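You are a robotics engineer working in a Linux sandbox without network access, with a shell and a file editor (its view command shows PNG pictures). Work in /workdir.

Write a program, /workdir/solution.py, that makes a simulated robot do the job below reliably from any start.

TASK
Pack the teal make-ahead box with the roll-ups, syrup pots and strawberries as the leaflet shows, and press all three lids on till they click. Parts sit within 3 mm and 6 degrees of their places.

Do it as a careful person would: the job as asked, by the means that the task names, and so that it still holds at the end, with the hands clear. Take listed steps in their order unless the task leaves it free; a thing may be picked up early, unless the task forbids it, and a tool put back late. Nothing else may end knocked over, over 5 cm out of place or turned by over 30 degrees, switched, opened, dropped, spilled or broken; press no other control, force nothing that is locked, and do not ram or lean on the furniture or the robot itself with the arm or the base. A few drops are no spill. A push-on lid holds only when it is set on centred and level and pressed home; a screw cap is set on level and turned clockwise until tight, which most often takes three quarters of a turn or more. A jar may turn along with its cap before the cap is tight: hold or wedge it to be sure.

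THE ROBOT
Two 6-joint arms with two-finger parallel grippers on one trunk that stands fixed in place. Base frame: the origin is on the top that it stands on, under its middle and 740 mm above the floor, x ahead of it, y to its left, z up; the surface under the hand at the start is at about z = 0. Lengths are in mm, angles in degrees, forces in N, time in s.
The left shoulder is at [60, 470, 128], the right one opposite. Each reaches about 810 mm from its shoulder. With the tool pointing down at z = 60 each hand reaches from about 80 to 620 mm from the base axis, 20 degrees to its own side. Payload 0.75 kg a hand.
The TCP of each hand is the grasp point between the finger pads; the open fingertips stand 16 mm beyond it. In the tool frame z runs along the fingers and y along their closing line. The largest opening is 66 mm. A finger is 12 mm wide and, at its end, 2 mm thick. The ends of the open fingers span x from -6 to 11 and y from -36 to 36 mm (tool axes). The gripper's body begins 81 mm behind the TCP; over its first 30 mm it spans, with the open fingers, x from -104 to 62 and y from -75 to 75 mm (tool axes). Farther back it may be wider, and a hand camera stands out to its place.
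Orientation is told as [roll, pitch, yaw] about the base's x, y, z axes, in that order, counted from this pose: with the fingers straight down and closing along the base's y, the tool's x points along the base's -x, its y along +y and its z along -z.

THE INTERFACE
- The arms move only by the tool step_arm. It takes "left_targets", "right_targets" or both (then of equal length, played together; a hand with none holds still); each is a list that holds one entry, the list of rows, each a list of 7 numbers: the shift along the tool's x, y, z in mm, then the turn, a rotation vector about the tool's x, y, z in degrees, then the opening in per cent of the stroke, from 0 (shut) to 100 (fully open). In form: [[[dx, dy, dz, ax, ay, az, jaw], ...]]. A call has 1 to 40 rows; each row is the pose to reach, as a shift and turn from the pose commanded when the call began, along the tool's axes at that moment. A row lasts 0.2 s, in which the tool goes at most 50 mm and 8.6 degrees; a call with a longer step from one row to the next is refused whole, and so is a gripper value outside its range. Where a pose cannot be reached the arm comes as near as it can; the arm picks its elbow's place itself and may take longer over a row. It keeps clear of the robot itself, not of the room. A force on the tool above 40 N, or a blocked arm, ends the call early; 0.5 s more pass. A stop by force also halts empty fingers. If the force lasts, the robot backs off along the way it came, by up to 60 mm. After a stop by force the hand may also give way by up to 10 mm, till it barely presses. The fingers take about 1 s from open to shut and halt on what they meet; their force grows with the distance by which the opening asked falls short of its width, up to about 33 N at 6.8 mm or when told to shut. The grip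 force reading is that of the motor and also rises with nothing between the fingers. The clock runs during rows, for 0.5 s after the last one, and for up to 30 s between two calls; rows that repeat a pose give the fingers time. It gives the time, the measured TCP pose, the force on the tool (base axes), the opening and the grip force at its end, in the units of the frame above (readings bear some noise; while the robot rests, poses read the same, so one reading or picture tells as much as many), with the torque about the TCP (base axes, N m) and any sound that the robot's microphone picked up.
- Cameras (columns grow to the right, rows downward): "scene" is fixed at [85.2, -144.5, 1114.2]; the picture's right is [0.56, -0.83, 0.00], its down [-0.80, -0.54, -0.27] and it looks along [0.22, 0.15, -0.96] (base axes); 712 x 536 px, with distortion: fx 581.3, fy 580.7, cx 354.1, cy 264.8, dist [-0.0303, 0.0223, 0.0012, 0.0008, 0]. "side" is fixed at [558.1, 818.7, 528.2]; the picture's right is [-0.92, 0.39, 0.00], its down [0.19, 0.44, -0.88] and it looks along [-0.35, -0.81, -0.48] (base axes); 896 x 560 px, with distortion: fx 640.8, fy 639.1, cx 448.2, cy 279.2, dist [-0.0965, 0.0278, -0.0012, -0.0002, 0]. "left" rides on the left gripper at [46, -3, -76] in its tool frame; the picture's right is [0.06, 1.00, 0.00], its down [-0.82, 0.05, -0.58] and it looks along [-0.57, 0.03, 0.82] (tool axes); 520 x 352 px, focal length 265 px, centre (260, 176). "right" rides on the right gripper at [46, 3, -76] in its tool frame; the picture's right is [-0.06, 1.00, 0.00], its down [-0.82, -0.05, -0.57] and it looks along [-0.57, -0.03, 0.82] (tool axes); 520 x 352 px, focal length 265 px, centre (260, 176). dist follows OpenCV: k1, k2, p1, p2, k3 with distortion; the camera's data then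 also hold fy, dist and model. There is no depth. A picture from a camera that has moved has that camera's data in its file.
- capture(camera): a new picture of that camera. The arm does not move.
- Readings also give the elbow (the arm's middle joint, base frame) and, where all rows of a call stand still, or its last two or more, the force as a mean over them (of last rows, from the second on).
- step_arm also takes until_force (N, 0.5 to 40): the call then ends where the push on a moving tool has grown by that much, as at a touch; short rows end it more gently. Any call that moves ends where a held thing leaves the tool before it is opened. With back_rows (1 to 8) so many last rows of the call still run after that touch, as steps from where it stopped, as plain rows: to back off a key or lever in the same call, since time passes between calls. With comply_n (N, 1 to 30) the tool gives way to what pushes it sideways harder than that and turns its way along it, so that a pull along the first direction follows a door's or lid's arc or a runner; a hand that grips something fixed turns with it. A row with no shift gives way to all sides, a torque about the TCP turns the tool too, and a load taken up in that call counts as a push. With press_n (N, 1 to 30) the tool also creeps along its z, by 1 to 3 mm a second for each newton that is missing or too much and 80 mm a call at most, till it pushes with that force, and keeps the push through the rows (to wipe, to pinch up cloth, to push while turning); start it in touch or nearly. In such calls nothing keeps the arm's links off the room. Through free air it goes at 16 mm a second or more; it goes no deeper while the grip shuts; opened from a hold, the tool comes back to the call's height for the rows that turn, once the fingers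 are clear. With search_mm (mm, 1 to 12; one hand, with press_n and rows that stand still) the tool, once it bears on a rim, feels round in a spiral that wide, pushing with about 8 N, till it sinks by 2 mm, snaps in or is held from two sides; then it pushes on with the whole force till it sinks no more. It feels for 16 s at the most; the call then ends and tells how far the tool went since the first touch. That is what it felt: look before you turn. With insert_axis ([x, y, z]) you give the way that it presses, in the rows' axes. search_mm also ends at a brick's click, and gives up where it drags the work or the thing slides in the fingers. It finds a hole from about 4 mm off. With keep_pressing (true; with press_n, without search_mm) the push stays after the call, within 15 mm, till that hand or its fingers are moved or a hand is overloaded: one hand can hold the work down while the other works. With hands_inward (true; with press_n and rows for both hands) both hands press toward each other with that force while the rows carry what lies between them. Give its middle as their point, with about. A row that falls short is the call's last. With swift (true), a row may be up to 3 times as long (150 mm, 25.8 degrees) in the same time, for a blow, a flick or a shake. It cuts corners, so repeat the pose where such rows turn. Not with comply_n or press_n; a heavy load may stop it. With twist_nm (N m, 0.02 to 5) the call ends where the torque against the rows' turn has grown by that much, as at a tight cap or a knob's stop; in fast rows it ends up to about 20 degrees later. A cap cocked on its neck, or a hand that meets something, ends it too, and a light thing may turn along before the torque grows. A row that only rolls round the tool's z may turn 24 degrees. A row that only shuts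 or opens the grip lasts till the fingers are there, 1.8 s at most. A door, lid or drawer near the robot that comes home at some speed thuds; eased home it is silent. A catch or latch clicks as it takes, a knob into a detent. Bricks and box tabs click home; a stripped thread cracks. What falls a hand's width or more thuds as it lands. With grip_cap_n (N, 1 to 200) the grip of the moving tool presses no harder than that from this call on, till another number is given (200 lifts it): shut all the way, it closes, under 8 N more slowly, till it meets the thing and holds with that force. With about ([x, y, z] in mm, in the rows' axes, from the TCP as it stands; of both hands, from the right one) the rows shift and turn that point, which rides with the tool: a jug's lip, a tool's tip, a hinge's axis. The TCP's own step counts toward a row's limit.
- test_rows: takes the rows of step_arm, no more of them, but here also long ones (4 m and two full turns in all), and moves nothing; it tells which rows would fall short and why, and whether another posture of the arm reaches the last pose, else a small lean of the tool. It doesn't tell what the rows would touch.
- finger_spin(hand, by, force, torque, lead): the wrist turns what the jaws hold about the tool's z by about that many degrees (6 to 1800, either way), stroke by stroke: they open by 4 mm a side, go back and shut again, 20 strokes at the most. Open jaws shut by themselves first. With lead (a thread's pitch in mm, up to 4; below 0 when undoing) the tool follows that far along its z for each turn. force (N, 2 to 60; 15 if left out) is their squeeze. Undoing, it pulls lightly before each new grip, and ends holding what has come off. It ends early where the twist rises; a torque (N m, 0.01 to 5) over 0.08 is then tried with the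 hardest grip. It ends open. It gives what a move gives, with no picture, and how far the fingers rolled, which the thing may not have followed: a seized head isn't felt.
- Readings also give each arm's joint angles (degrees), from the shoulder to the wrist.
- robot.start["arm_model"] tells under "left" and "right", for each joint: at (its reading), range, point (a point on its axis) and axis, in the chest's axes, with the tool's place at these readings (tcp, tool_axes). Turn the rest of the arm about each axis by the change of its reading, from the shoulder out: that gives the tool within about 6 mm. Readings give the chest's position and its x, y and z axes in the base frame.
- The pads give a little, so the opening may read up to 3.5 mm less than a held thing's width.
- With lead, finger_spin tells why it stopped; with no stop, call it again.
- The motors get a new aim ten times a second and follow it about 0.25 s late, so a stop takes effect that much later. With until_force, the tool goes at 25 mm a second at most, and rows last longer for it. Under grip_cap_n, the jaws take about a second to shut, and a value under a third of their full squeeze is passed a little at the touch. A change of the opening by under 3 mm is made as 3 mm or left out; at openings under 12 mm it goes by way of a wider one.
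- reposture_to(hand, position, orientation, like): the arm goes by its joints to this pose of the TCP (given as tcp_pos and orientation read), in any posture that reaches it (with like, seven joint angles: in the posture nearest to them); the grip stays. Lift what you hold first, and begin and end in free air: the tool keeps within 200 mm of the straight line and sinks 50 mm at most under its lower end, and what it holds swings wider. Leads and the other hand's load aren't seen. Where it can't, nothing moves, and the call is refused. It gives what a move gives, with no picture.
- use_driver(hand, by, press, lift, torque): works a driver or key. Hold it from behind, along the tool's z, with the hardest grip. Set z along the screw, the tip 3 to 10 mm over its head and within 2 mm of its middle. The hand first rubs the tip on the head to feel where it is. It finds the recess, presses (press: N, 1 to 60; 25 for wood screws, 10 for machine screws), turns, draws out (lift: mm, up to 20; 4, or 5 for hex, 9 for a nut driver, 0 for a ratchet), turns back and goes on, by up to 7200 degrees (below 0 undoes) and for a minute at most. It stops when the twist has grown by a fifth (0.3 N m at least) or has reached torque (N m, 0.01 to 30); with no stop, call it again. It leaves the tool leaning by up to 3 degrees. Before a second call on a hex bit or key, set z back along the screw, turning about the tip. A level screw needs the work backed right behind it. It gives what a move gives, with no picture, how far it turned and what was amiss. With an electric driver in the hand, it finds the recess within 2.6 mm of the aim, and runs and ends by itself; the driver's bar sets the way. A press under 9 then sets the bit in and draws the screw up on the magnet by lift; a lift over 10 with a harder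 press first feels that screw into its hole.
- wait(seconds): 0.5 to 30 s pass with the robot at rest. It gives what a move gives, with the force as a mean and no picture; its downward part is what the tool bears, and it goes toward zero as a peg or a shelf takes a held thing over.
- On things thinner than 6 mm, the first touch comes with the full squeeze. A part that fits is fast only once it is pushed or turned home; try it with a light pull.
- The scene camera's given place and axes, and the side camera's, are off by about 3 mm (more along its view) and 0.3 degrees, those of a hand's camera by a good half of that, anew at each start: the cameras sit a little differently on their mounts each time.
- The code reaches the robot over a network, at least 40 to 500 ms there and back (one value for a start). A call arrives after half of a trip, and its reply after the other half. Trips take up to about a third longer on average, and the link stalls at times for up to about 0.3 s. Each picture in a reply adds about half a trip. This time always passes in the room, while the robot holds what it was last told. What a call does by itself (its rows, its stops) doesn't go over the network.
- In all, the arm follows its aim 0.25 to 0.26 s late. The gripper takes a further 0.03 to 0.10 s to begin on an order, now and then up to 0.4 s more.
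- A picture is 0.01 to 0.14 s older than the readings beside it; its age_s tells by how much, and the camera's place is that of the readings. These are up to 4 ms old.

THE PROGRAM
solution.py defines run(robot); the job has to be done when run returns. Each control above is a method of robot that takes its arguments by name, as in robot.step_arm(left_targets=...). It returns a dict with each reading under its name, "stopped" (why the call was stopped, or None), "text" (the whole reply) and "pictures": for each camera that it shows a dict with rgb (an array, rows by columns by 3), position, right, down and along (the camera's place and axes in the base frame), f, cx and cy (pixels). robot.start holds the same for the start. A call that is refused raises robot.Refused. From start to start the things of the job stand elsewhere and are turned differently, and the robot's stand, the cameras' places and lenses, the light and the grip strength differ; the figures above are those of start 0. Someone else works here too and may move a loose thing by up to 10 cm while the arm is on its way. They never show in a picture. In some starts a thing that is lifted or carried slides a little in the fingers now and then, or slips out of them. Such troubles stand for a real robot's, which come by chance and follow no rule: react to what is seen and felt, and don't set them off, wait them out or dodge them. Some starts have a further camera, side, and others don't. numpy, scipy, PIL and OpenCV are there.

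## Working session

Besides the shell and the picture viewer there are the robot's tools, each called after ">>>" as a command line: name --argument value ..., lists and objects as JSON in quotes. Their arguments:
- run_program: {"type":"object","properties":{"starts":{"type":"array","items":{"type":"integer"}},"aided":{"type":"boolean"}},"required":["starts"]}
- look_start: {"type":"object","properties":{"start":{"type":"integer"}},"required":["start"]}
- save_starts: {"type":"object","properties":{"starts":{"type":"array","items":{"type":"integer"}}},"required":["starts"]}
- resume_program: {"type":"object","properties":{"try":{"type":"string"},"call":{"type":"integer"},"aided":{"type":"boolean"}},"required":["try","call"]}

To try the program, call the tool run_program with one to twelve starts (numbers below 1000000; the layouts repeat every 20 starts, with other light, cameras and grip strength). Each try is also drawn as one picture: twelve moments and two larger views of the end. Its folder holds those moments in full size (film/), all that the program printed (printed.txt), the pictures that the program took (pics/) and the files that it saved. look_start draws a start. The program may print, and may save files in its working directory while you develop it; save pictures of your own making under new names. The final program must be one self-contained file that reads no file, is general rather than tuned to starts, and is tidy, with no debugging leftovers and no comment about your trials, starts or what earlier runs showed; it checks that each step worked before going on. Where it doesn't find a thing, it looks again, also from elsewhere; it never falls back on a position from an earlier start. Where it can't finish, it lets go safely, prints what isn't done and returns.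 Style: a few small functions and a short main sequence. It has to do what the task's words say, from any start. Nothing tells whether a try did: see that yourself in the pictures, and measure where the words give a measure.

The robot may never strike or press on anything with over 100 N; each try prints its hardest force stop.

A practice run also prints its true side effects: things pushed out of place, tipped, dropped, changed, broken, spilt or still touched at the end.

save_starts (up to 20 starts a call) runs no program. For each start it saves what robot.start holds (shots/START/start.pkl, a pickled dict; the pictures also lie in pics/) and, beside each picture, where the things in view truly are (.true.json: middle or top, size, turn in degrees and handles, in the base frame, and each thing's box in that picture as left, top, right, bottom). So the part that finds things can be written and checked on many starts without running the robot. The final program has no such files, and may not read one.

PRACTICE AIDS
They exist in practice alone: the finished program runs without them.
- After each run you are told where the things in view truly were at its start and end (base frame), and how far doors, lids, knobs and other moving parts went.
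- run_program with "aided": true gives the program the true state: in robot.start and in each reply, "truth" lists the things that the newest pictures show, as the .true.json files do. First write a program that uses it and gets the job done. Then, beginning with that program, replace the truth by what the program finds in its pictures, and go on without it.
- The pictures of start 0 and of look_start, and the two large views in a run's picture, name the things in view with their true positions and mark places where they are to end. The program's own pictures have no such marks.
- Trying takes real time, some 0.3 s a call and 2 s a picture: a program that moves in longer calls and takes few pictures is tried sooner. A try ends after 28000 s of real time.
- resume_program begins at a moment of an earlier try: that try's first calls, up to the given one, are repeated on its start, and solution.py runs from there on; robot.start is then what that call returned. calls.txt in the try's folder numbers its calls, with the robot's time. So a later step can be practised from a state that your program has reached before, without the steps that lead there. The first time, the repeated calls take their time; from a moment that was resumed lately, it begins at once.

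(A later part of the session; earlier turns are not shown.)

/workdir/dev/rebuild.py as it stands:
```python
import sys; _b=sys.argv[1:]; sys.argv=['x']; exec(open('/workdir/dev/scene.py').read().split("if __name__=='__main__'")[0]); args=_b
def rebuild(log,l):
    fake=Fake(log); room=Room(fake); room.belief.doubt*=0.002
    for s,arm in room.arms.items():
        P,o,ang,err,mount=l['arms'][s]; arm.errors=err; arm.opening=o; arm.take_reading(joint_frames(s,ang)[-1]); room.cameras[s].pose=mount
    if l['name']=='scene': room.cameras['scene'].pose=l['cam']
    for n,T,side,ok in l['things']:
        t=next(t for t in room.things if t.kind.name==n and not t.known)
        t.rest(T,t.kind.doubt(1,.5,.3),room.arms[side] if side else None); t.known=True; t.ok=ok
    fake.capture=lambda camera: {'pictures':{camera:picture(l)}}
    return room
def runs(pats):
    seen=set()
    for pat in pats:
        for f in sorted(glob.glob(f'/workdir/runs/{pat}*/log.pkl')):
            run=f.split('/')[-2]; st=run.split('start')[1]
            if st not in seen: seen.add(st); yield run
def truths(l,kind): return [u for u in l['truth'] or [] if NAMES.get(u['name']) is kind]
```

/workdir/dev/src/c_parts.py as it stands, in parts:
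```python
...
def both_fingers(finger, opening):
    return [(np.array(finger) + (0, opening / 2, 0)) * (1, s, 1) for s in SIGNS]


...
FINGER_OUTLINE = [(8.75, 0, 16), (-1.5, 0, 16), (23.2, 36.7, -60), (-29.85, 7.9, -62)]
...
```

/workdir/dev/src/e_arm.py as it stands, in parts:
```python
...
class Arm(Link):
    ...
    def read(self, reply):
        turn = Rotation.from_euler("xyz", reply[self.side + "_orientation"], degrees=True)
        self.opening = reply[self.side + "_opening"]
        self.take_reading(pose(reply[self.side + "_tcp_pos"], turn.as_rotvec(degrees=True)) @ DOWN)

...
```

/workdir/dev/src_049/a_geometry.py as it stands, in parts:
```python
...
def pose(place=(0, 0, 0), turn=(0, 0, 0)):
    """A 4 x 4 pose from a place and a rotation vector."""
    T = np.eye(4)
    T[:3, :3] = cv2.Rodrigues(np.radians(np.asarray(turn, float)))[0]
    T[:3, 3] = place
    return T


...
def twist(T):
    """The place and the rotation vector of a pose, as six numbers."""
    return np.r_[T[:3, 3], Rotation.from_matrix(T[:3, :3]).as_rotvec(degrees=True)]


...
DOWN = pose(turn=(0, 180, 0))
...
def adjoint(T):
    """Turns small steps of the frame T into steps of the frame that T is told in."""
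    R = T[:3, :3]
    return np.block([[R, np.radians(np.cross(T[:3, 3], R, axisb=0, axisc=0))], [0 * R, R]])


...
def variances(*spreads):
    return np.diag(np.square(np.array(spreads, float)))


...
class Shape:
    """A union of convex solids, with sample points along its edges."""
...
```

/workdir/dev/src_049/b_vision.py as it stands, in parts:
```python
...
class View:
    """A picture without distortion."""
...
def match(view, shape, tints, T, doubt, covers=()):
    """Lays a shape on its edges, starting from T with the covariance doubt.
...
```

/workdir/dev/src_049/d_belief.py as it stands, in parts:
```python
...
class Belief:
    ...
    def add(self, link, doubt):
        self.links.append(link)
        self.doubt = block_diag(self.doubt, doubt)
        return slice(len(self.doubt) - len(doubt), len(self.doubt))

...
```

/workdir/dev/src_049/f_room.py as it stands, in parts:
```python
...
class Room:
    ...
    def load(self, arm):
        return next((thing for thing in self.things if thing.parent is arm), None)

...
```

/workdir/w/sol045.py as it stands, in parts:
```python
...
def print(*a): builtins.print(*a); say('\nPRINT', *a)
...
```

View /workdir/w/s.png

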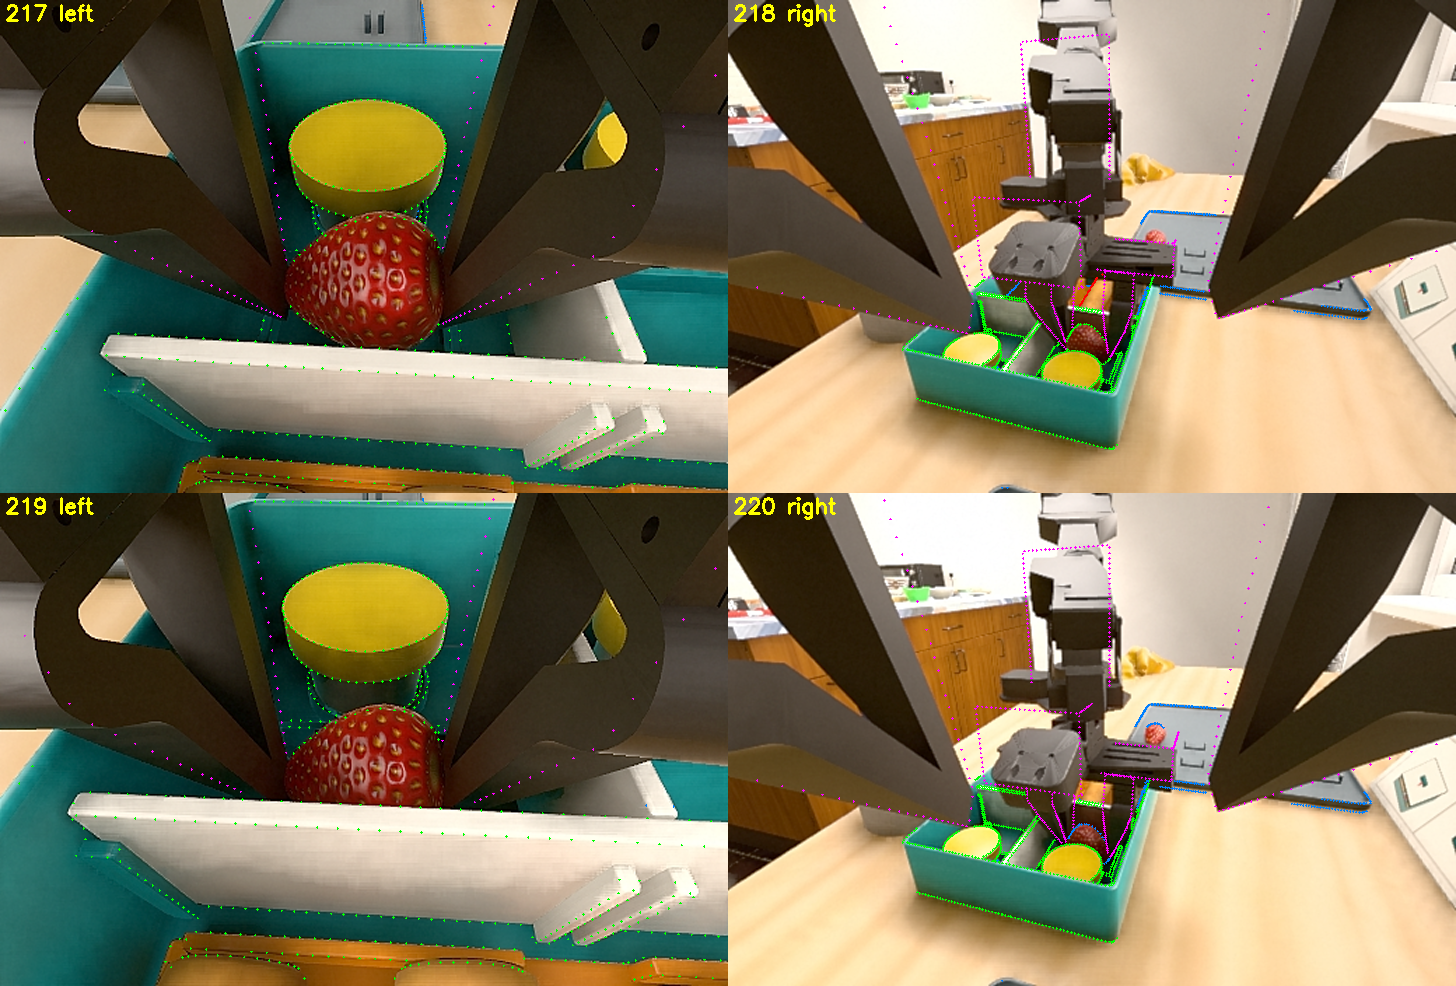

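```bash
cd /workdir; cat dev/mountdiff.py; cat dev/lv.py | head -60; python3 - <<'E'
import pickle,glob,numpy as np,sys
sys.argv=['x']
exec(open('/workdir/dev/rebuild.py').read())
np.set_printoptions(precision=2,suppress=True,linewidth=200)
for f in sorted(glob.glob('/workdir/runs/050*/log.pkl')):
    log=pickle.load(open(f,'rb')); L=[l for l in log if l['kind']=='look']
    print(f.split('/')[-2], *[ (s, twist(inv(pose((46,3*(1 if s=='right' else -1),-76)))@L[0]['arms'][s][4])[:3], twist(inv(L[0]['arms'][s][4])@L[-1]['arms'][s][4])) for s in ('left',)], L[-1]['arms']['left'][3])
E
```

```text
import sys; a=sys.argv[1:]; sys.argv=['x']; exec(open('/workdir/dev/lv.py').read().split("if __name__")[0])
def rp(r,s):
    turn = Rotation.from_euler("xyz", r[s + "_orientation"], degrees=True)
    return pose(r[s + "_tcp_pos"], turn.as_rotvec(degrees=True)) @ DOWN
def told(p): return pose(p["position"], Rotation.from_matrix(np.c_[p["right"], p["down"], p["along"]]).as_rotvec(degrees=True))
first=True
for pat in a:
  for f in sorted(glob.glob(f'/workdir/runs/{pat}*/log.pkl')):
    log=pickle.load(open(f,'rb')); last={}; st=log[0]['r']; mount={s:inv(rp(st,s))@told(st['pictures'][s]) for s in ('left','right')}; R={'left':[],'right':[]}; I={'left':[],'right':[]}
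    for l in log:
        if l['kind']=='step':
            s='left' if 'left_targets' in l['k'] else 'right'; r=l['r']; o='right' if s=='left' else 'left'
            if o in last and last[o][1]: I[o].append(twist(inv(last[o][0])@rp(r,o)))
            last[s]=(rp(r,s),False); last[o]=(rp(r,o),True)
        elif l['kind']=='capture' and l['camera']!='scene':
            s=l['camera']
            if first: print(l['r'].keys(), {k:v for k,v in l['r']['pictures'][s].items() if k!='rgb'}, l['r']['text'][:600]); first=False
            if s in last and last[s][1]: R[s].append(twist(inv(last[s][0])@told(l['r']['pictures'][s])))
    for s in R: v=np.array(R[s]); print(f.split('/')[-2],s,len(v),'start',twist(mount[s]),'mean',v.mean(0),'sd',v.std(0),'idle sd',np.std(I[s],0))
"""lv.py RUN n,n,n cols scale [raw] [crop=x,y,w,h]  : overlays of logged looks (turned upright)"""
import sys, pickle, glob
import numpy as np, cv2
np.set_printoptions(precision=2, suppress=True, linewidth=220)
for f in sorted(glob.glob('/workdir/dev/src/*.py')): exec(compile(open(f).read(), f, 'exec'))
KIND = {k.name: k for k in list(globals().values()) if isinstance(k, Kind)}
def loadlog(run): return pickle.load(open(glob.glob(f'/workdir/runs/{run}*/log.pkl')[0], 'rb'))
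def looks(run): return {l['n']: l for l in loadlog(run) if l['kind'] == 'look'}
def picture(l): return {**l['pic'], 'rgb': cv2.imdecode(l['png'], 1)[:, :, ::-1].copy()}
def tile(ims, cols, out='/workdir/w/s.png'):
    ims = list(ims); h = max(i.shape[0] for i in ims); w = max(i.shape[1] for i in ims)
    ims = [np.pad(i, ((0, h - i.shape[0]), (0, w - i.shape[1]), (0, 0))) for i in ims]
    while len(ims) % cols: ims.append(np.zeros_like(ims[0]))
    cv2.imwrite(out, np.vstack([np.hstack(ims[i:i + cols]) for i in range(0, len(ims), cols)]))
def coversof(l):
    back = inv(l['cam']); c = [(KIND[n].shape, back @ T, .7) for n, T, *_ in l['things']]
    return c + [(Shape(both_fingers(FINGER, a[1]) + HAND, 3), back @ a[0], 1.) for a in l['arms'].values()]
def overlay(l, scale=1.5, raw=False, gamma=.8, crop=None):
    v = View(picture(l)); src = picture(l)['rgb'] if l['name'] != 'scene' else v.image
    im = cv2.resize((255 * np.clip(src / 255, 0, 1) ** gamma).astype(np.uint8)[:, :, ::-1], None, fx=scale, fy=scale, interpolation=cv2.INTER_CUBIC)
    if not raw:
        cov = coversof(l); oks = [t[3] for t in l['things']] + ['f', 'f']
        for k, (sh, T, _) in enumerate(cov):
            o = Outline(v, sh, T, cov[:k] + cov[k + 1:]); col = {True: (0, 255, 0), False: (0, 0, 255), None: (255, 128, 0), 'f': (255, 0, 255)}[oks[k] if oks[k] in (None, 'f') else bool(oks[k])]
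            for p in o.pixels: cv2.circle(im, tuple(np.round(((p + .5) * scale - .5) * 4).astype(int)), 3, col, -1, shift=2)
    if l['name'] != 'scene': im = im[::-1, ::-1].copy()
    if crop: x, y, w, h = (int(c * scale) for c in crop); im = im[y:y + h, x:x + w].copy()
    cv2.putText(im, f"{l['n']} {l['name']}", (5, 20), 0, .7, (0, 255, 255), 2)
    return im
if __name__ == '__main__':
    L = looks(sys.argv[1]); ns = [n for part in sys.argv[2].split(',') for n in range(int(part.split('-')[0]), int(part.split('-')[-1]) + 1)]
    crop = [list(map(int, a[5:].split(','))) for a in sys.argv if a.startswith('crop=')]; g = [float(a[2:]) for a in sys.argv if a.startswith('g=')]
    tile([overlay(L[n], float(sys.argv[4]), 'raw' in sys.argv, g[0] if g else .8, crop[0] if crop else None) for n in ns if n in L], int(sys.argv[3]))
050_start127 ('left', array([-0.16, -1.3 ,  1.75]), array([-0.06,  0.07, -0.25,  0.02,  0.06,  0.13])) [ 0.67  0.17 -0.13 -3.27  1.25 -3.84 -0.   -0.07 -0.14  1.4   2.01 -0.29]
050_start128 ('left', array([1.22, 0.89, 0.85]), array([-0.31,  0.13, -0.73,  0.2 ,  0.1 ,  0.11])) [-2.31  0.08  0.11  4.9  -2.68  1.5   0.06 -0.13 -0.1   0.09 -1.61 -2.52]
050_start130 ('left', array([ 0.86,  1.11, -1.05]), array([-0.34, -0.11, -0.91, -0.06,  0.17,  0.03])) [ 0.27 -0.04  0.56 -0.37  1.39  0.38  0.   -0.03 -0.2   0.87 -0.23  0.46]
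050_start132 ('left', array([-1.52,  0.18,  1.82]), array([ 0.03,  0.33, -0.46,  0.02, -0.06, -0.03])) [ 0.11  0.47  0.14  0.52  0.45 -0.78 -0.02 -0.03 -0.14  1.21 -2.51  1.74]
050_start133 ('left', array([ 2.12,  1.1 , -2.32]), array([ 0.22,  0.7 , -0.55,  0.28, -0.26, -0.07])) [-0.06  0.35 -0.47 -0.27  1.1  -3.22 -0.03 -0.08 -0.15 -0.36 -0.9  -0.43]
050_start135 ('left', array([-0.25,  2.32,  6.7 ]), array([-2.68,  0.88, -4.58,  0.01,  0.08, -0.45])) [-0.6   0.55  0.11  1.58 -2.1  -1.39  0.    0.02  0.58  0.82 -0.39  8.41]
050_start140 ('left', array([-1.22,  0.47, -0.9 ]), array([ 0.14,  0.71,  0.22,  0.19, -0.12, -0.  ])) [-0.75  0.17 -0.07  1.89 -3.02  0.48 -0.01 -0.11 -0.12 -1.06 -0.2  -0.38]
050_start141 ('left', array([ 2.4 ,  0.71, -1.25]), array([-0.02,  0.35, -1.06,  0.01, -0.13, -0.03])) [-0.02  0.1   0.43  0.66  0.45  0.46 -0.01 -0.06 -0.26  2.18 -1.78 -0.21]
050_start143 ('left', array([1.06, 1.45, 0.87]), array([-0.07,  0.47,  0.32,  0.12,  0.08,  0.08])) [-1.09  0.1   0.16  2.26 -1.09  1.99 -0.01 -0.07 -0.18  0.43  0.81  1.37]
050_start144 ('left', array([ 0.7 , -0.7 ,  0.39]), array([ 0.12,  0.3 ,  0.27,  0.1 , -0.  ,  0.02])) [-1.13  0.06 -0.28  4.74  0.13  0.24  0.01 -0.04 -0.11 -2.35 -2.81 -1.  ]
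050_start145 ('left', array([1.46, 0.76, 1.02]), array([-0.32, -0.08, -0.62, -0.14,  0.08,  0.06])) [ 0.62  0.09  0.09 -1.05  2.12  0.49 -0.   -0.05 -0.17  2.13  1.26  0.22]
050_start146 ('left', array([ 2.14, -0.58,  1.96]), array([-0.  , -0.19, -0.92, -0.09, -0.02, -0.03])) [ 0.27  0.2   0.08 -1.39  0.31  1.16 -0.01 -0.   -0.24 -0.07 -1.28  0.95]
```

```bash
cd /workdir; cat > dev/mnt.py <<'E'
import sys; a=sys.argv[1:]; sys.argv=['x']; exec(open('/workdir/dev/lv.py').read().split("if __name__")[0])
def pic(p): return {**p,'rgb':cv2.imdecode(p['rgb'],1)[:,:,::-1].copy()}
def rp(r,s):
    turn = Rotation.from_euler("xyz", r[s + "_orientation"], degrees=True)
    return pose(r[s + "_tcp_pos"], turn.as_rotvec(degrees=True)) @ DOWN
def cases(pats):
  done=set()
  for pat in pats:
    for f in sorted(glob.glob(f'/workdir/runs/{pat}*/log.pkl')):
        run=f.split('/')[-2]
        if run.split('start')[1] in done: continue
        done.add(run.split('start')[1])
        log=pickle.load(open(f,'rb')); last={}; caps={'left':[],'right':[]}; L=[l for l in log if l['kind']=='look']
        for l in log:
            if l['kind']=='step':
                for s in caps: last[s]=l['r']
            elif l['kind']=='capture' and l['camera']!='scene' and len(caps[l['camera']])<8:
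                s=l['camera']; caps[s].append((pic(l['r']['pictures'][s]),rp(last[s],s),last[s][s+'_opening']))
        for s in caps: yield run,s,caps[s],L[-1]['arms'][s][4],pic(log[0]['r']['pictures'][s])
def onefit(p,mount,o,doubt=variances(2,2,2.5,.25,.25,.25)):
    v=View(p); T=inv(mount); A=adjoint(inv(T)); D=A@(doubt+variances(0.2, 0.2, 0.3, 0.05, 0.05, 0.05))@A.T+variances(.07,.07,.07,.1,.1,.1)
    sh=Shape(both_fingers(FINGER_OUTLINE,o))
    return v,sh,match(v,sh,[black],T,D)
if __name__=='__main__':
  out=[]
  for run,s,caps,end,p0 in cases(a):
    mount=inv(caps[0][1])@View(caps[0][0]).told_pose
    fits=[onefit(p,mount,o)[2] for p,_,o in caps[:6]]
    out.append((run,s,caps[:6],mount,end,p0))
    d=[inv(f.pose)[:3,3]-mount[:3,3] for f in fits]
    med=np.median(d,axis=0)
    print(run,s,'med',med.round(1),'end',(end[:3,3]-mount[:3,3]).round(1),' '.join('%.2f/%.0f:%.1f'%(f.share,f.surprise,norm(x-med)) for f,x in zip(fits,d)), '  <<<<' if norm(d[0]-med)>1.2 else '')
  pickle.dump(out,open('/workdir/w/mnt.pkl','wb'))
E
time python3 dev/mnt.py 050 049 045 044 043 > w/mnt.txt; grep -c . w/mnt.txt; grep '<<<<' w/mnt.txt; head -12 w/mnt.txt
```

```text
108
050_start135 left med [ 3.5 -1.2 -3.4] end [ 2.1 -0.8  1.9] 0.90/14:10.7 0.75/4:8.9 0.93/4:0.1 0.90/4:0.0 0.95/4:0.1 0.80/5:0.3   <<<<
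050_start127 left med [-0.5 -2.1  1.1] end [-0.3 -2.3  0.9] 0.86/1:0.1 0.87/1:0.1 0.85/1:0.0 0.95/1:0.0 0.92/1:0.0 0.82/1:0.0 
050_start127 right med [-0.7 -2.4  1. ] end [-0.6 -2.5  0.5] 0.90/2:0.1 0.89/2:0.2 0.83/2:0.1 0.76/2:0.2 0.81/2:0.3 0.93/2:0.1 
050_start128 left med [0.1 1.3 0.6] end [ 0.5  1.  -0. ] 0.81/1:0.1 0.75/1:0.1 0.91/1:0.0 0.90/1:0.1 0.88/1:0.0 0.77/1:0.1 
050_start128 right med [-0.3 -1.3  1.7] end [-0.4 -2.   1.9] 0.86/1:0.1 0.88/1:0.2 0.75/1:0.0 0.74/1:0.1 0.71/1:0.2 0.78/1:0.1 
050_start130 left med [-0.2  0.6 -1.4] end [ 0.3  0.2 -2.1] 0.91/1:0.0 0.75/1:0.1 0.88/1:0.0 0.90/1:0.1 0.93/1:0.1 0.85/1:0.0 
050_start130 right med [-2.  -0.5 -0.1] end [-1.6 -0.8 -0.8] 0.94/1:0.1 0.94/1:0.1 0.94/2:0.1 0.87/1:0.1 0.84/2:0.1 0.96/1:0.1 
050_start132 left med [-2.4 -0.3  1.7] end [-2.3 -0.2  1. ] 0.93/2:0.1 0.84/2:0.1 0.89/2:0.0 0.90/2:0.0 0.88/2:0.1 0.83/2:0.1 
050_start132 right med [-1.7  0.4 -0.2] end [-1.4  0.4 -0.7] 0.90/1:0.1 0.88/1:0.1 0.89/1:0.0 0.83/1:0.1 0.83/1:0.0 0.97/1:0.1 
050_start133 left med [ 1.6  1.5 -2.5] end [ 1.4  1.6 -3.3] 0.77/2:0.1 0.70/2:0.1 0.88/2:0.1 0.93/2:0.0 0.88/2:0.1 0.89/2:0.1 
050_start133 right med [ 0.2  0.5 -1.1] end [-0.   0.7 -1.5] 0.90/0:0.1 0.89/1:0.1 0.70/1:0.2 0.73/1:0.1 0.75/0:0.2 0.97/0:0.3 
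050_start135 left med [ 3.5 -1.2 -3.4] end [ 2.1 -0.8  1.9] 0.90/14:10.7 0.75/4:8.9 0.93/4:0.1 0.90/4:0.0 0.95/4:0.1 0.80/5:0.3   <<<<
050_start135 right med [ 0.7 -0.4 -0.9] end [ 1.1 -0.4 -1.4] 0.97/1:0.1 0.88/1:0.3 0.64/1:0.1 0.66/1:0.0 0.87/1:0.0 0.91/1:0.0 
real	0m25.413s
user	0m23.620s
sys	0m1.642s
```

```bash
cd /workdir; cat > dev/mnt2.py <<'E'
import sys; sys.argv=['x']; exec(open('/workdir/dev/mnt.py').read().split("if __name__=='__main__'")[0])
D=pickle.load(open('/workdir/w/mnt.pkl','rb'))
rng=np.random.default_rng(1)
import collections
res=collections.defaultdict(list)
for run,s,caps,mount,end,p0 in D:
    fits=[onefit(p,mount,o)[2] for p,_,o in caps]
    med=np.median([inv(f.pose)[:3,3] for f in fits],axis=0); true=mount.copy(); true[:3,3]=med
    for trial in range(3):
        start=mount if trial==0 else pose(rng.normal(size=3)*(2.2,2.2,2.7))@true
        p,_,o=caps[0]
        allf={}
        for k in (0.5,1,2,4):
            f=onefit(p,start,o,variances(2,2,2.5,.25,.25,.25)*np.diag([k,k,k,1,1,1]))[2]; allf[k]=f
            res[k].append(norm(inv(f.pose)[:3,3]-med))
        best=max(allf.values(),key=lambda f:f.score); res['best'].append(norm(inv(best.pose)[:3,3]-med))
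        if max(res[k][-1] for k in allf)>1.2: print(run,s,trial,(start[:3,3]-med).round(1),[(k,round(f.share,2),round(f.score,2),round(f.surprise),round(res[k][-1],1)) for k,f in allf.items()])
for k,v in res.items(): print(k,(np.array(v)>1.2).sum(),len(v))
E
python3 dev/mnt2.py | sed 's/np.float64//g' | cut -c1-220 | tail -40
```

```text
050_start146 left 0 [-1.5  1.3 -1.8] [(0.5, (0.79), (0.79), 4, (0.2)), (1, (0.79), (0.79), 2, (0.1)), (2, (0.8), (0.8), 1, (0.1)), (4, (0.89), (0.89), 13, (11.1))]
049_start126 left 0 [-0.5 -1.5 -0.8] [(0.5, (0.71), (0.71), 2, (0.3)), (1, (0.71), (0.71), 1, (0.2)), (2, (0.71), (0.71), 1, (0.2)), (4, (0.91), (0.91), 15, (11.7))]
049_start126 left 1 [ 1.1 -0.9 -0.6] [(0.5, (0.71), (0.71), 1, (0.3)), (1, (0.71), (0.71), 1, (0.2)), (2, (0.71), (0.71), 1, (0.2)), (4, (0.91), (0.91), 14, (11.7))]
049_start126 left 2 [ 0.9  0.6 -3.1] [(0.5, (0.7), (0.7), 3, (0.5)), (1, (0.71), (0.71), 2, (0.4)), (2, (0.71), (0.71), 1, (0.3)), (4, (0.91), (0.91), 16, (11.7))]
049_start136 left 2 [-3.6  2.4  0.5] [(0.5, (0.79), (0.79), 7, (0.3)), (1, (0.79), (0.79), 4, (0.2)), (2, (0.86), (0.86), 16, (11.4)), (4, (0.87), (0.87), 12, (11.5))]
049_start139 left 0 [-0.5  1.5  1.2] [(0.5, (0.64), (0.64), 2, (0.1)), (1, (0.64), (0.64), 1, (0.1)), (2, (0.85), (0.85), 15, (11.1)), (4, (0.84), (0.84), 11, (11.2))]
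049_start139 left 1 [-2.5 -1.6  1. ] [(0.5, (0.65), (0.65), 4, (0.3)), (1, (0.65), (0.65), 2, (0.3)), (2, (0.85), (0.85), 18, (11.1)), (4, (0.84), (0.84), 13, (11.2))]
049_start139 left 2 [ 0.9 -0.9 -5.5] [(0.5, (0.6), (0.6), 2, (4.8)), (1, (0.64), (0.64), 4, (0.7)), (2, (0.65), (0.65), 2, (0.4)), (4, (0.65), (0.65), 1, (0.4))]
045_start106 right 2 [ 6.8 -1.5 -2. ] [(0.5, (0.31), (0.31), 2, (6.3)), (1, (0.96), (0.96), 11, (0.1)), (2, (0.96), (0.96), 6, (0.0)), (4, (0.96), (0.96), 4, (0.0))]
045_start123 left 0 [ 0.  -0.8 -0.3] [(0.5, (0.85), (0.85), 1, (0.0)), (1, (0.85), (0.85), 0, (0.1)), (2, (0.85), (0.85), 0, (0.1)), (4, (0.91), (0.91), 12, (11.3))]
045_start123 left 1 [-1.2  1.9 -0. ] [(0.5, (0.85), (0.85), 2, (0.2)), (1, (0.85), (0.85), 1, (0.1)), (2, (0.85), (0.85), 1, (0.1)), (4, (0.91), (0.91), 11, (11.4))]
045_start123 left 2 [-3.7  1.9  1.1] [(0.5, (0.84), (0.84), 7, (0.2)), (1, (0.85), (0.85), 4, (0.1)), (2, (0.85), (0.85), 2, (0.1)), (4, (0.91), (0.91), 10, (11.4))]
045_start124 left 0 [0.3 0.3 0.2] [(0.5, (0.72), (0.72), 0, (0.1)), (1, (0.72), (0.72), 0, (0.1)), (2, (0.72), (0.72), 0, (0.1)), (4, (0.92), (0.92), 14, (12.2))]
045_start124 left 1 [ 1.5  2.2 -2. ] [(0.5, (0.72), (0.72), 4, (0.2)), (1, (0.72), (0.72), 2, (0.1)), (2, (0.72), (0.72), 1, (0.1)), (4, (0.92), (0.92), 16, (12.2))]
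045_start124 left 2 [-0.1  0.1  3.2] [(0.5, (0.71), (0.71), 3, (0.4)), (1, (0.72), (0.72), 2, (0.3)), (2, (0.92), (0.92), 15, (12.1)), (4, (0.92), (0.92), 11, (12.2))]
045_start124 right 2 [ 1.6  4.7 -4.5] [(0.5, (0.62), (0.62), 5, (5.7)), (1, (0.74), (0.74), 9, (0.5)), (2, (0.74), (0.74), 5, (0.3)), (4, (0.74), (0.74), 3, (0.3))]
044_start115 left 0 [-2.3  1.7  0.8] [(0.5, (0.77), (0.77), 4, (0.1)), (1, (0.77), (0.77), 2, (0.2)), (2, (0.78), (0.78), 1, (0.3)), (4, (0.91), (0.91), 11, (11.3))]
043_start102 left 0 [-1.   1.4  0.6] [(0.5, (0.65), (0.65), 1, (0.1)), (1, (0.65), (0.65), 1, (0.0)), (2, (0.83), (0.83), 15, (11.0)), (4, (0.82), (0.82), 10, (11.1))]
043_start102 left 1 [ 0.   2.2 -2.6] [(0.5, (0.65), (0.65), 4, (0.3)), (1, (0.65), (0.65), 2, (0.2)), (2, (0.65), (0.65), 1, (0.1)), (4, (0.82), (0.82), 14, (11.1))]
043_start102 left 2 [ 1.7 -0.2  3.1] [(0.5, (0.65), (0.65), 5, (0.3)), (1, (0.65), (0.65), 3, (0.2)), (2, (0.82), (0.82), 13, (11.0)), (4, (0.82), (0.82), 10, (11.1))]
043_start103 left 0 [-0.6 -0.4  0.8] [(0.5, (0.74), (0.74), 1, (0.1)), (1, (0.74), (0.74), 0, (0.1)), (2, (0.92), (0.92), 15, (11.0)), (4, (0.92), (0.92), 10, (11.1))]
043_start103 left 1 [-1.7 -3.3  2.6] [(0.5, (0.73), (0.73), 8, (0.3)), (1, (0.73), (0.73), 5, (0.1)), (2, (0.92), (0.92), 16, (11.1)), (4, (0.93), (0.93), 11, (11.1))]
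043_start103 left 2 [2.9 1.8 0.7] [(0.5, (0.74), (0.74), 5, (0.3)), (1, (0.74), (0.74), 3, (0.2)), (2, (0.92), (0.92), 16, (11.1)), (4, (0.92), (0.92), 11, (11.2))]
043_start105 left 0 [-1.1 -0.   1.8] [(0.5, (0.71), (0.71), 2, (0.1)), (1, (0.7), (0.7), 1, (0.1)), (2, (0.9), (0.9), 14, (11.3)), (4, (0.9), (0.9), 11, (11.4))]
043_start105 left 1 [-4.  -2.7 -0.3] [(0.5, (0.71), (0.71), 10, (0.4)), (1, (0.71), (0.71), 6, (0.3)), (2, (0.71), (0.71), 3, (0.3)), (4, (0.9), (0.9), 15, (11.4))]
043_start105 left 2 [ 0.7  1.5 -0.9] [(0.5, (0.71), (0.71), 1, (0.2)), (1, (0.7), (0.7), 1, (0.2)), (2, (0.9), (0.9), 19, (11.3)), (4, (0.9), (0.9), 13, (11.4))]
043_start85 left 0 [-1.7  1.1  0.4] [(0.5, (0.7), (0.7), 2, (0.2)), (1, (0.7), (0.7), 2, (0.1)), (2, (0.91), (0.91), 13, (10.7)), (4, (0.91), (0.91), 9, (10.8))]
043_start85 left 1 [-2.3  0.2 -8.3] [(0.5, (0.3), (0.3), 1, (9.9)), (1, (0.7), (0.7), 15, (0.6)), (2, (0.7), (0.7), 8, (0.3)), (4, (0.71), (0.71), 5, (0.2))]
043_start85 left 2 [-0.8 -0.7 -3.9] [(0.5, (0.7), (0.7), 6, (0.6)), (1, (0.7), (0.7), 4, (0.3)), (2, (0.71), (0.71), 2, (0.2)), (4, (0.91), (0.91), 14, (10.8))]
043_start98 left 0 [0.5 0.2 0.3] [(0.5, (0.72), (0.72), 0, (0.1)), (1, (0.72), (0.72), 0, (0.1)), (2, (0.72), (0.72), 0, (0.1)), (4, (0.87), (0.87), 12, (11.6))]
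043_start98 left 1 [-1.9  1.  -0.9] [(0.5, (0.72), (0.72), 3, (0.2)), (1, (0.72), (0.72), 1, (0.2)), (2, (0.72), (0.72), 1, (0.2)), (4, (0.87), (0.87), 13, (11.6))]
043_start98 left 2 [ 6.   4.1 -0.6] [(0.5, (0.46), (0.46), 10, (7.4)), (1, (0.46), (0.46), 6, (7.5)), (2, (0.72), (0.72), 6, (0.1)), (4, (0.87), (0.87), 15, (11.6))]
043_start99 left 0 [-0.5 -0.8  2. ] [(0.5, (0.7), (0.7), 2, (0.2)), (1, (0.7), (0.7), 1, (0.1)), (2, (0.91), (0.91), 14, (11.3)), (4, (0.91), (0.91), 10, (11.4))]
043_start99 left 1 [-1.  -0.8  1.8] [(0.5, (0.7), (0.7), 2, (0.1)), (1, (0.7), (0.7), 1, (0.1)), (2, (0.91), (0.91), 14, (11.3)), (4, (0.91), (0.91), 11, (11.4))]
043_start99 left 2 [0.3 0.9 1.6] [(0.5, (0.7), (0.7), 1, (0.2)), (1, (0.7), (0.7), 1, (0.1)), (2, (0.91), (0.91), 14, (11.3)), (4, (0.91), (0.91), 10, (11.4))]
0.5 7 324
1 2 324
2 18 324
4 41 324
best 41 324
```

```bash
cd /workdir; ls; wc -l dev/src/*.py; cat dev/src/f_room.py
```

```text
dev
pics
runs
shots
solution.py
start0
w
  172 dev/src/a_geometry.py
  215 dev/src/b_vision.py
  216 dev/src/c_parts.py
   70 dev/src/d_belief.py
  244 dev/src/e_arm.py
  281 dev/src/f_room.py
  582 dev/src/g_job.py
 1780 total


# ---------------------------------------------------------------- looking

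Shot = namedtuple("Shot", "camera view hands")
Sighting = namedtuple("Sighting", "score sure place doubt perched")


def best_of(sightings):
    return max(sightings, key=lambda sighting: sighting.score)


class Thing(Link):
    def __init__(self, belief, kind):
        super().__init__(belief, level(300, 0, -100), np.zeros((6, 6)), vague=kind.vague)
        self.kind, self.known = kind, False
        self.slacks = []          # covariances of what may befall it unseen, the likeliest first
        self.rough = False        # only the scene camera has told its place
        self.perched = False      # it was found lying on other things, at a height that is still unsure
        self.origin = None        # where it was taken from
        self.hunches = []         # poses at which to try it when it is lost
        self.tried = []           # the tool poses in which a hand has come for it in vain

    def rest(self, place, doubt, parent=None):
        """Takes it to stand free at about this place in the room."""
        self.restart(inv(parent.place()) @ place if parent else place, doubt, parent)
        self.slacks = [self.kind.doubt(5, 0, 0)]
        if self.kind is not BOX and not parent:
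            self.slacks.append(self.kind.doubt(5, 4, 5))

    def lose(self):
        self.rest(self.place(), np.zeros((6, 6)))
        self.known = False

    def span_z(self):
        """The heights of its lowest and its highest point."""
        heights = carried(self.place(), np.vstack(self.kind.body.corners))[:, 2]
        return heights.min(), heights.max()

    def covers(self, place):
        """Whether a place lies within its bounds, seen from above."""
        return (abs((inv(self.place()) @ place)[:2, 3]) < self.kind.body.bounds[-1, :2]).all()

    def overlaps(self, place, other):
        """Whether at this place it would take up the same room as a thing that cannot bear it."""
        bearers = [TRAY] + [BOX, RACK] * (self.origin is not None) + [POT] * (self.kind is CAP)
        if self in other.ancestors() or other.kind in bearers and other.kind is not self.kind:
            return False
        T = inv(other.place()) @ place
        return other.kind.encloses(self.kind, T) or self.kind.encloses(other.kind, inv(T))

    def hold(self, arm, grip):
        """Takes it to be centred between the fingers, which have closed at about this grip."""
        kind, pinch = self.kind, adjoint(grip @ pose(PAD) @ level(z=-self.kind.past))
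        off = twist(inv(arm.place()) @ self.place() @ grip) * (1, 0, 1, 0, 1, 0)
        along, up, slide = (0.3, 1.5, 0) if kind.soft else (0.7, 0.7, 4.5)
        doubt = variances(along, 0.2, up, 0.4, 1, 0.3 if kind.squeeze > 10 else 1)
        self.restart(nudged(np.eye(4), off) @ inv(grip), pinch @ doubt @ pinch.T, arm)
        self.tried = []
        self.slacks = [pinch @ variances(slide, 0.3, 5.5, *np.multiply(kind.swing, k)) @ pinch.T for k in (1, 3)]

    def nestle(self):
        """Takes what lies on the rack to lie within its cradle, whatever its shaded side suggests."""
        miss = min(self.pose[1, 3] - np.array(CRADLES), key=abs)
        if isinstance(self.parent, Thing) and self.parent.kind is RACK and abs(miss) < 5:
            excess = miss - np.clip(miss, -0.7, 0.7)
            self.pose = level(y=-excess) @ self.pose
            self.loosen(variances(0, excess, 0, 0, 0, 0))

    def held(self):
        return isinstance(self.parent, Arm)

    def bears(self):
        return any(link.parent is self for link in self.belief.links)

    def shape(self):
        """Its shape, flattened if it is soft and between the fingers."""
        if not (self.kind.soft and self.held()):
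            return self.kind.shape
        flat, turn = np.clip(self.parent.opening / self.kind.width, 0.7, 1), self.pose[:3, :3]
        return Shape([solid @ turn.T * (1, flat, flat ** -0.5) @ turn for solid in self.kind.solids])


class Room:
    """The robot, its cameras and the things round it."""

    def __init__(self, robot):
        self.robot, self.belief = robot, Belief()
        self.arms = {side: Arm(robot, side, self.belief) for side in SHOULDERS}
        self.cameras = {side: Link(self.belief, arm.mount, variances(2, 2, 2.5, 0.25, 0.25, 0.25), arm)
                        for side, arm in self.arms.items()}
        self.cameras["scene"] = Link(self.belief, View(robot.start["pictures"]["scene"]).told_pose,
                                     variances(0, 0, 10, 0, 0, 0))
        self.things = [Thing(self.belief, kind) for kind in KINDS for _ in range(kind.count)]
        self.box = next(thing for thing in self.things if thing.kind is BOX)
        self.shots = {}           # the newest of each camera

    def other(self, arm):
        return next(other for other in self.arms.values() if other is not arm)

    def load(self, arm):
        return next((thing for thing in self.things if thing.parent is arm), None)

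    def free_arms(self):
        return [arm for arm in self.arms.values() if not self.load(arm)]

    def clicked(self):
        return any(arm.clicked for arm in self.arms.values())

    def known(self, but=None):
        return [thing for thing in self.things if thing.known and thing is not but]

    def capture(self, name):
        view = View(self.robot.capture(camera=name)["pictures"][name])
        if name in self.arms:
            self.arms[name].take_reading(view.told_pose @ inv(self.arms[name].mount))
        hands = [(arm, Shape(both_fingers(FINGER, arm.opening) + HAND, 100)) for arm in self.arms.values()]
        self.shots[name] = Shot(self.cameras[name], view, hands)
        return self.shots[name]

    def calibrate_mount(self, side):
        """The open fingers show how a hand's camera sits on its mount."""
        arm = self.arms[side]
        arm.set_jaw(STROKE)
        reading, shot = arm.read_pose, self.capture(side)
        arm.mount = inv(reading) @ shot.view.told_pose
        arm.take_reading(reading)
        fingers = Link(self.belief, np.eye(4), np.zeros((6, 6)), arm)
        T, _, doubt = self.belief.between(shot.camera, fingers)
        fit = match(shot.view, Shape(both_fingers(FINGER_OUTLINE, arm.opening)), [black], T, doubt)
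        if fit and fit.share > 0.6:
            self.belief.update(shot.camera, fingers, fit)

    def calibrate_arm(self, arm):
        """Measures the box with a hand's camera; tells whether that agrees with what was believed of the arm."""
        shot, doubt = self.capture(arm.side), self.belief.doubt.copy()
        narrow = self.fit(shot, self.box)
        arm.loosen(ARM_DOUBT)
        self.box.loosen(BOX.doubt(4, 0, 0))
        wide = self.fit(shot, self.box)
        agrees = not (narrow and wide) or wide.score < narrow.score + 0.13 and narrow.surprise < 20
        if agrees:
            self.belief.doubt = doubt
        seen = self.measure(shot, self.box)
        if seen is False:
            self.box.lose()
        return agrees and seen

    def fit(self, shot, thing, slack=0):
        back = inv(shot.camera.place())
        covers = [(other.kind.body, back @ other.place(), 0.7) for other in self.known(but=thing)]
        covers += [(shape, back @ arm.place(), 1.0) for arm, shape in shot.hands]
        T, _, doubt = self.belief.between(shot.camera, thing)
        return match(shot.view, thing.shape(), thing.kind.tints, T, doubt + slack, covers)

    def measure(self, shot, thing, slacks=()):
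        """True if a thing is seen, False if it is plainly missing, else None.

        It is taken to have moved within the first slack if that fits clearly better,
        and within a later one only if nothing else fits.
        """
        best, taken = self.fit(shot, thing), 0
        if best is None:
            return None
        seen = max(best.share, best.score) > 0.5 and best.surprise < 20
        for slack in slacks:
            fit = self.fit(shot, thing, slack)
            gain = fit and min(50, best.length / 3.3) * (fit.score - best.score) - (fit.surprise - best.surprise) / 2
            if fit and fit.share > 0.62 and fit.score > 0.5 and gain > 6:
                best, taken, seen = fit, slack, True
            if seen:
                break
        if not seen:
            return False if best.share < 0.35 and best.score < 0.5 else None
        thing.loosen(taken + thing.rough * thing.kind.doubt(30, 0, 0))
        thing.rough = False
        self.belief.update(shot.camera, thing, best)
        thing.nestle()
        return True

    def align(self, shot, tray):
        """Corrects the place of a tray, whose rim is too unclear to correct the camera by."""
        fit = self.fit(shot, tray)
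        if fit and fit.share > 0.8 and fit.length > 300 and fit.surprise < 7:
            tray.rest(upright(shot.camera.place() @ fit.pose, 0), TRAY.doubt(5, 0.4, 0.2))

    def look(self, name, *focus):
        """Measures what a camera sees and seeks the lost things in focus; tells what was seen."""
        shot, seen = self.capture(name), {}
        in_turn = sorted(self.known(), key=lambda t: (t is not self.box, t in focus[-1:], t not in focus))
        for thing in in_turn if name in self.arms else ():
            if thing.kind is TRAY:
                self.align(shot, thing)
            else:
                seen[thing] = self.measure(shot, thing, thing.slacks if thing in focus else ())
        for thing in focus:
            if not thing.known:
                seen[thing] = self.seek(shot, thing)
        return seen

    def clearance(self, shape, T, but):
        """How near a shape at T comes to the things in the room."""
        gaps = [15]
        for thing in self.known(but):
            body, there = thing.kind.body, inv(thing.place()) @ T
            if but not in thing.ancestors():
                gaps += [body.gap(carried(there, shape.points)), shape.gap(carried(inv(there), body.points))]
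        return min(gaps)

    def standing(self, kind, x, y, yaw):
        """The pose of a thing that stands here on the table, a tray or the box."""
        floor = TRAY_FLOOR * any(other.kind is TRAY and other.covers(level(x, y)) for other in self.known())
        if self.box.known and self.box.covers(level(x, y)):
            floor = 49 if kind is LID else 4
        return level(x, y, floor * (1.7 if kind is ROLL else 1) - kind.bottom, yaw)

    def rivals(self, thing, place):
        return [other for other in self.known() if thing.overlaps(place, other)]

    def vacant(self, thing, place, score=1):
        """Whether a thing may be here; what was taken for the short divider may prove a part of the long one."""
        return all(thing.kind is LONG and other.kind is SHORT and other.origin is None and score > 0.62
                   for other in self.rivals(thing, place))

    def guesses(self, thing, eye, place):
        """The poses, with their covariances, in which a thing would look from the point eye as it does at this place.

        What has been carried may have fallen on top of what the box holds.
        """
        kind = thing.kind
        options = [(place, kind.doubt(5, 2.5 if kind is ROLL else 0.4, 0.2))]
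        taken = any(other.kind is kind and other.covers(place) for other in self.known())
        if thing.origin is not None and self.box.known and self.box.bears() and not taken:
            ray = eye - carried(place, kind.shape.bounds.mean(0))
            heaps = [pose(ray * height / ray[2]) @ place for height in (16, 32, 48)]
            options += [(heap, kind.doubt(5, 5, 8)) for heap in heaps if self.box.covers(heap)]
        return [(guess @ level(yaw=twin), doubt) for (guess, doubt), twin in product(options, kind.twins)
                if self.vacant(thing, guess @ level(yaw=twin))]

    def sight(self, shot, thing, guess, doubt):
        """How well a lost thing fits near a guess."""
        thing.rest(guess, doubt)
        fit = self.fit(shot, thing)
        if fit is None:
            return Sighting(0, False, guess, doubt, False)
        place = shot.camera.place() @ fit.pose
        perched = doubt[3, 3] > 1
        place = place if perched else upright(place, guess[2, 3])
        flaw = thing.kind.plate and 0.25 * dullness(shot.view, thing.kind.shape, fit.pose)
        share, score = fit.share - flaw, fit.score - flaw
        vacant = self.vacant(thing, place, score)
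        return Sighting(score * vacant - 0.08 * perched, vacant and max(share, score) > 0.55, place, doubt, perched)

    def sightings(self, shot, thing):
        """The best fit of a lost thing at each hunch and at each likely place, the best of them first."""
        kind, camera, last = thing.kind, shot.camera.place(), thing.place()
        places = thing.hunches + [self.standing(kind, *place) for place in likely_places(shot.view, camera, kind)]
        groups = filter(None, (self.guesses(thing, camera[:3, 3], place) for place in places))
        found = []
        for rank, group in enumerate(islice(groups, len(thing.hunches) + max(5, 18 // len(kind.twins)))):
            if thing is self.box and thing.origin is not None:
                group = [guess for guess in group if abs(wrap(heading(guess[0]) - heading(last))) <= 90]
            best = best_of(self.sight(shot, thing, *guess) for guess in group)
            slid = [best.place @ level(x) for x in (-39, -26, -13, 13, 26, 39) if kind.plate and best.score > 0.2]
            best = best_of([best, *(self.sight(shot, thing, place, best.doubt) for place in slid)])
            found.append(best._replace(score=best.score - 0.05 * min(rank, 3)))
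        thing.rest(last, np.zeros((6, 6)))
        return sorted(found, key=lambda sighting: -sighting.score)

    def seek(self, shot, thing):
        """Takes a lost thing to be where it fits best, if it fits well enough."""
        best = next((sighting for sighting in self.sightings(shot, thing) if sighting.sure), None)
        if best is None:
            return False
        for other in self.rivals(thing, best.place):
            other.lose()
        thing.rest(best.place, best.doubt, self.box if self.box.known and self.box.covers(best.place) else None)
        thing.known, thing.rough, thing.perched, thing.hunches = True, thing is not self.box, best.perched, []
        if shot.camera.parent:
            self.measure(shot, thing)
        return True
```

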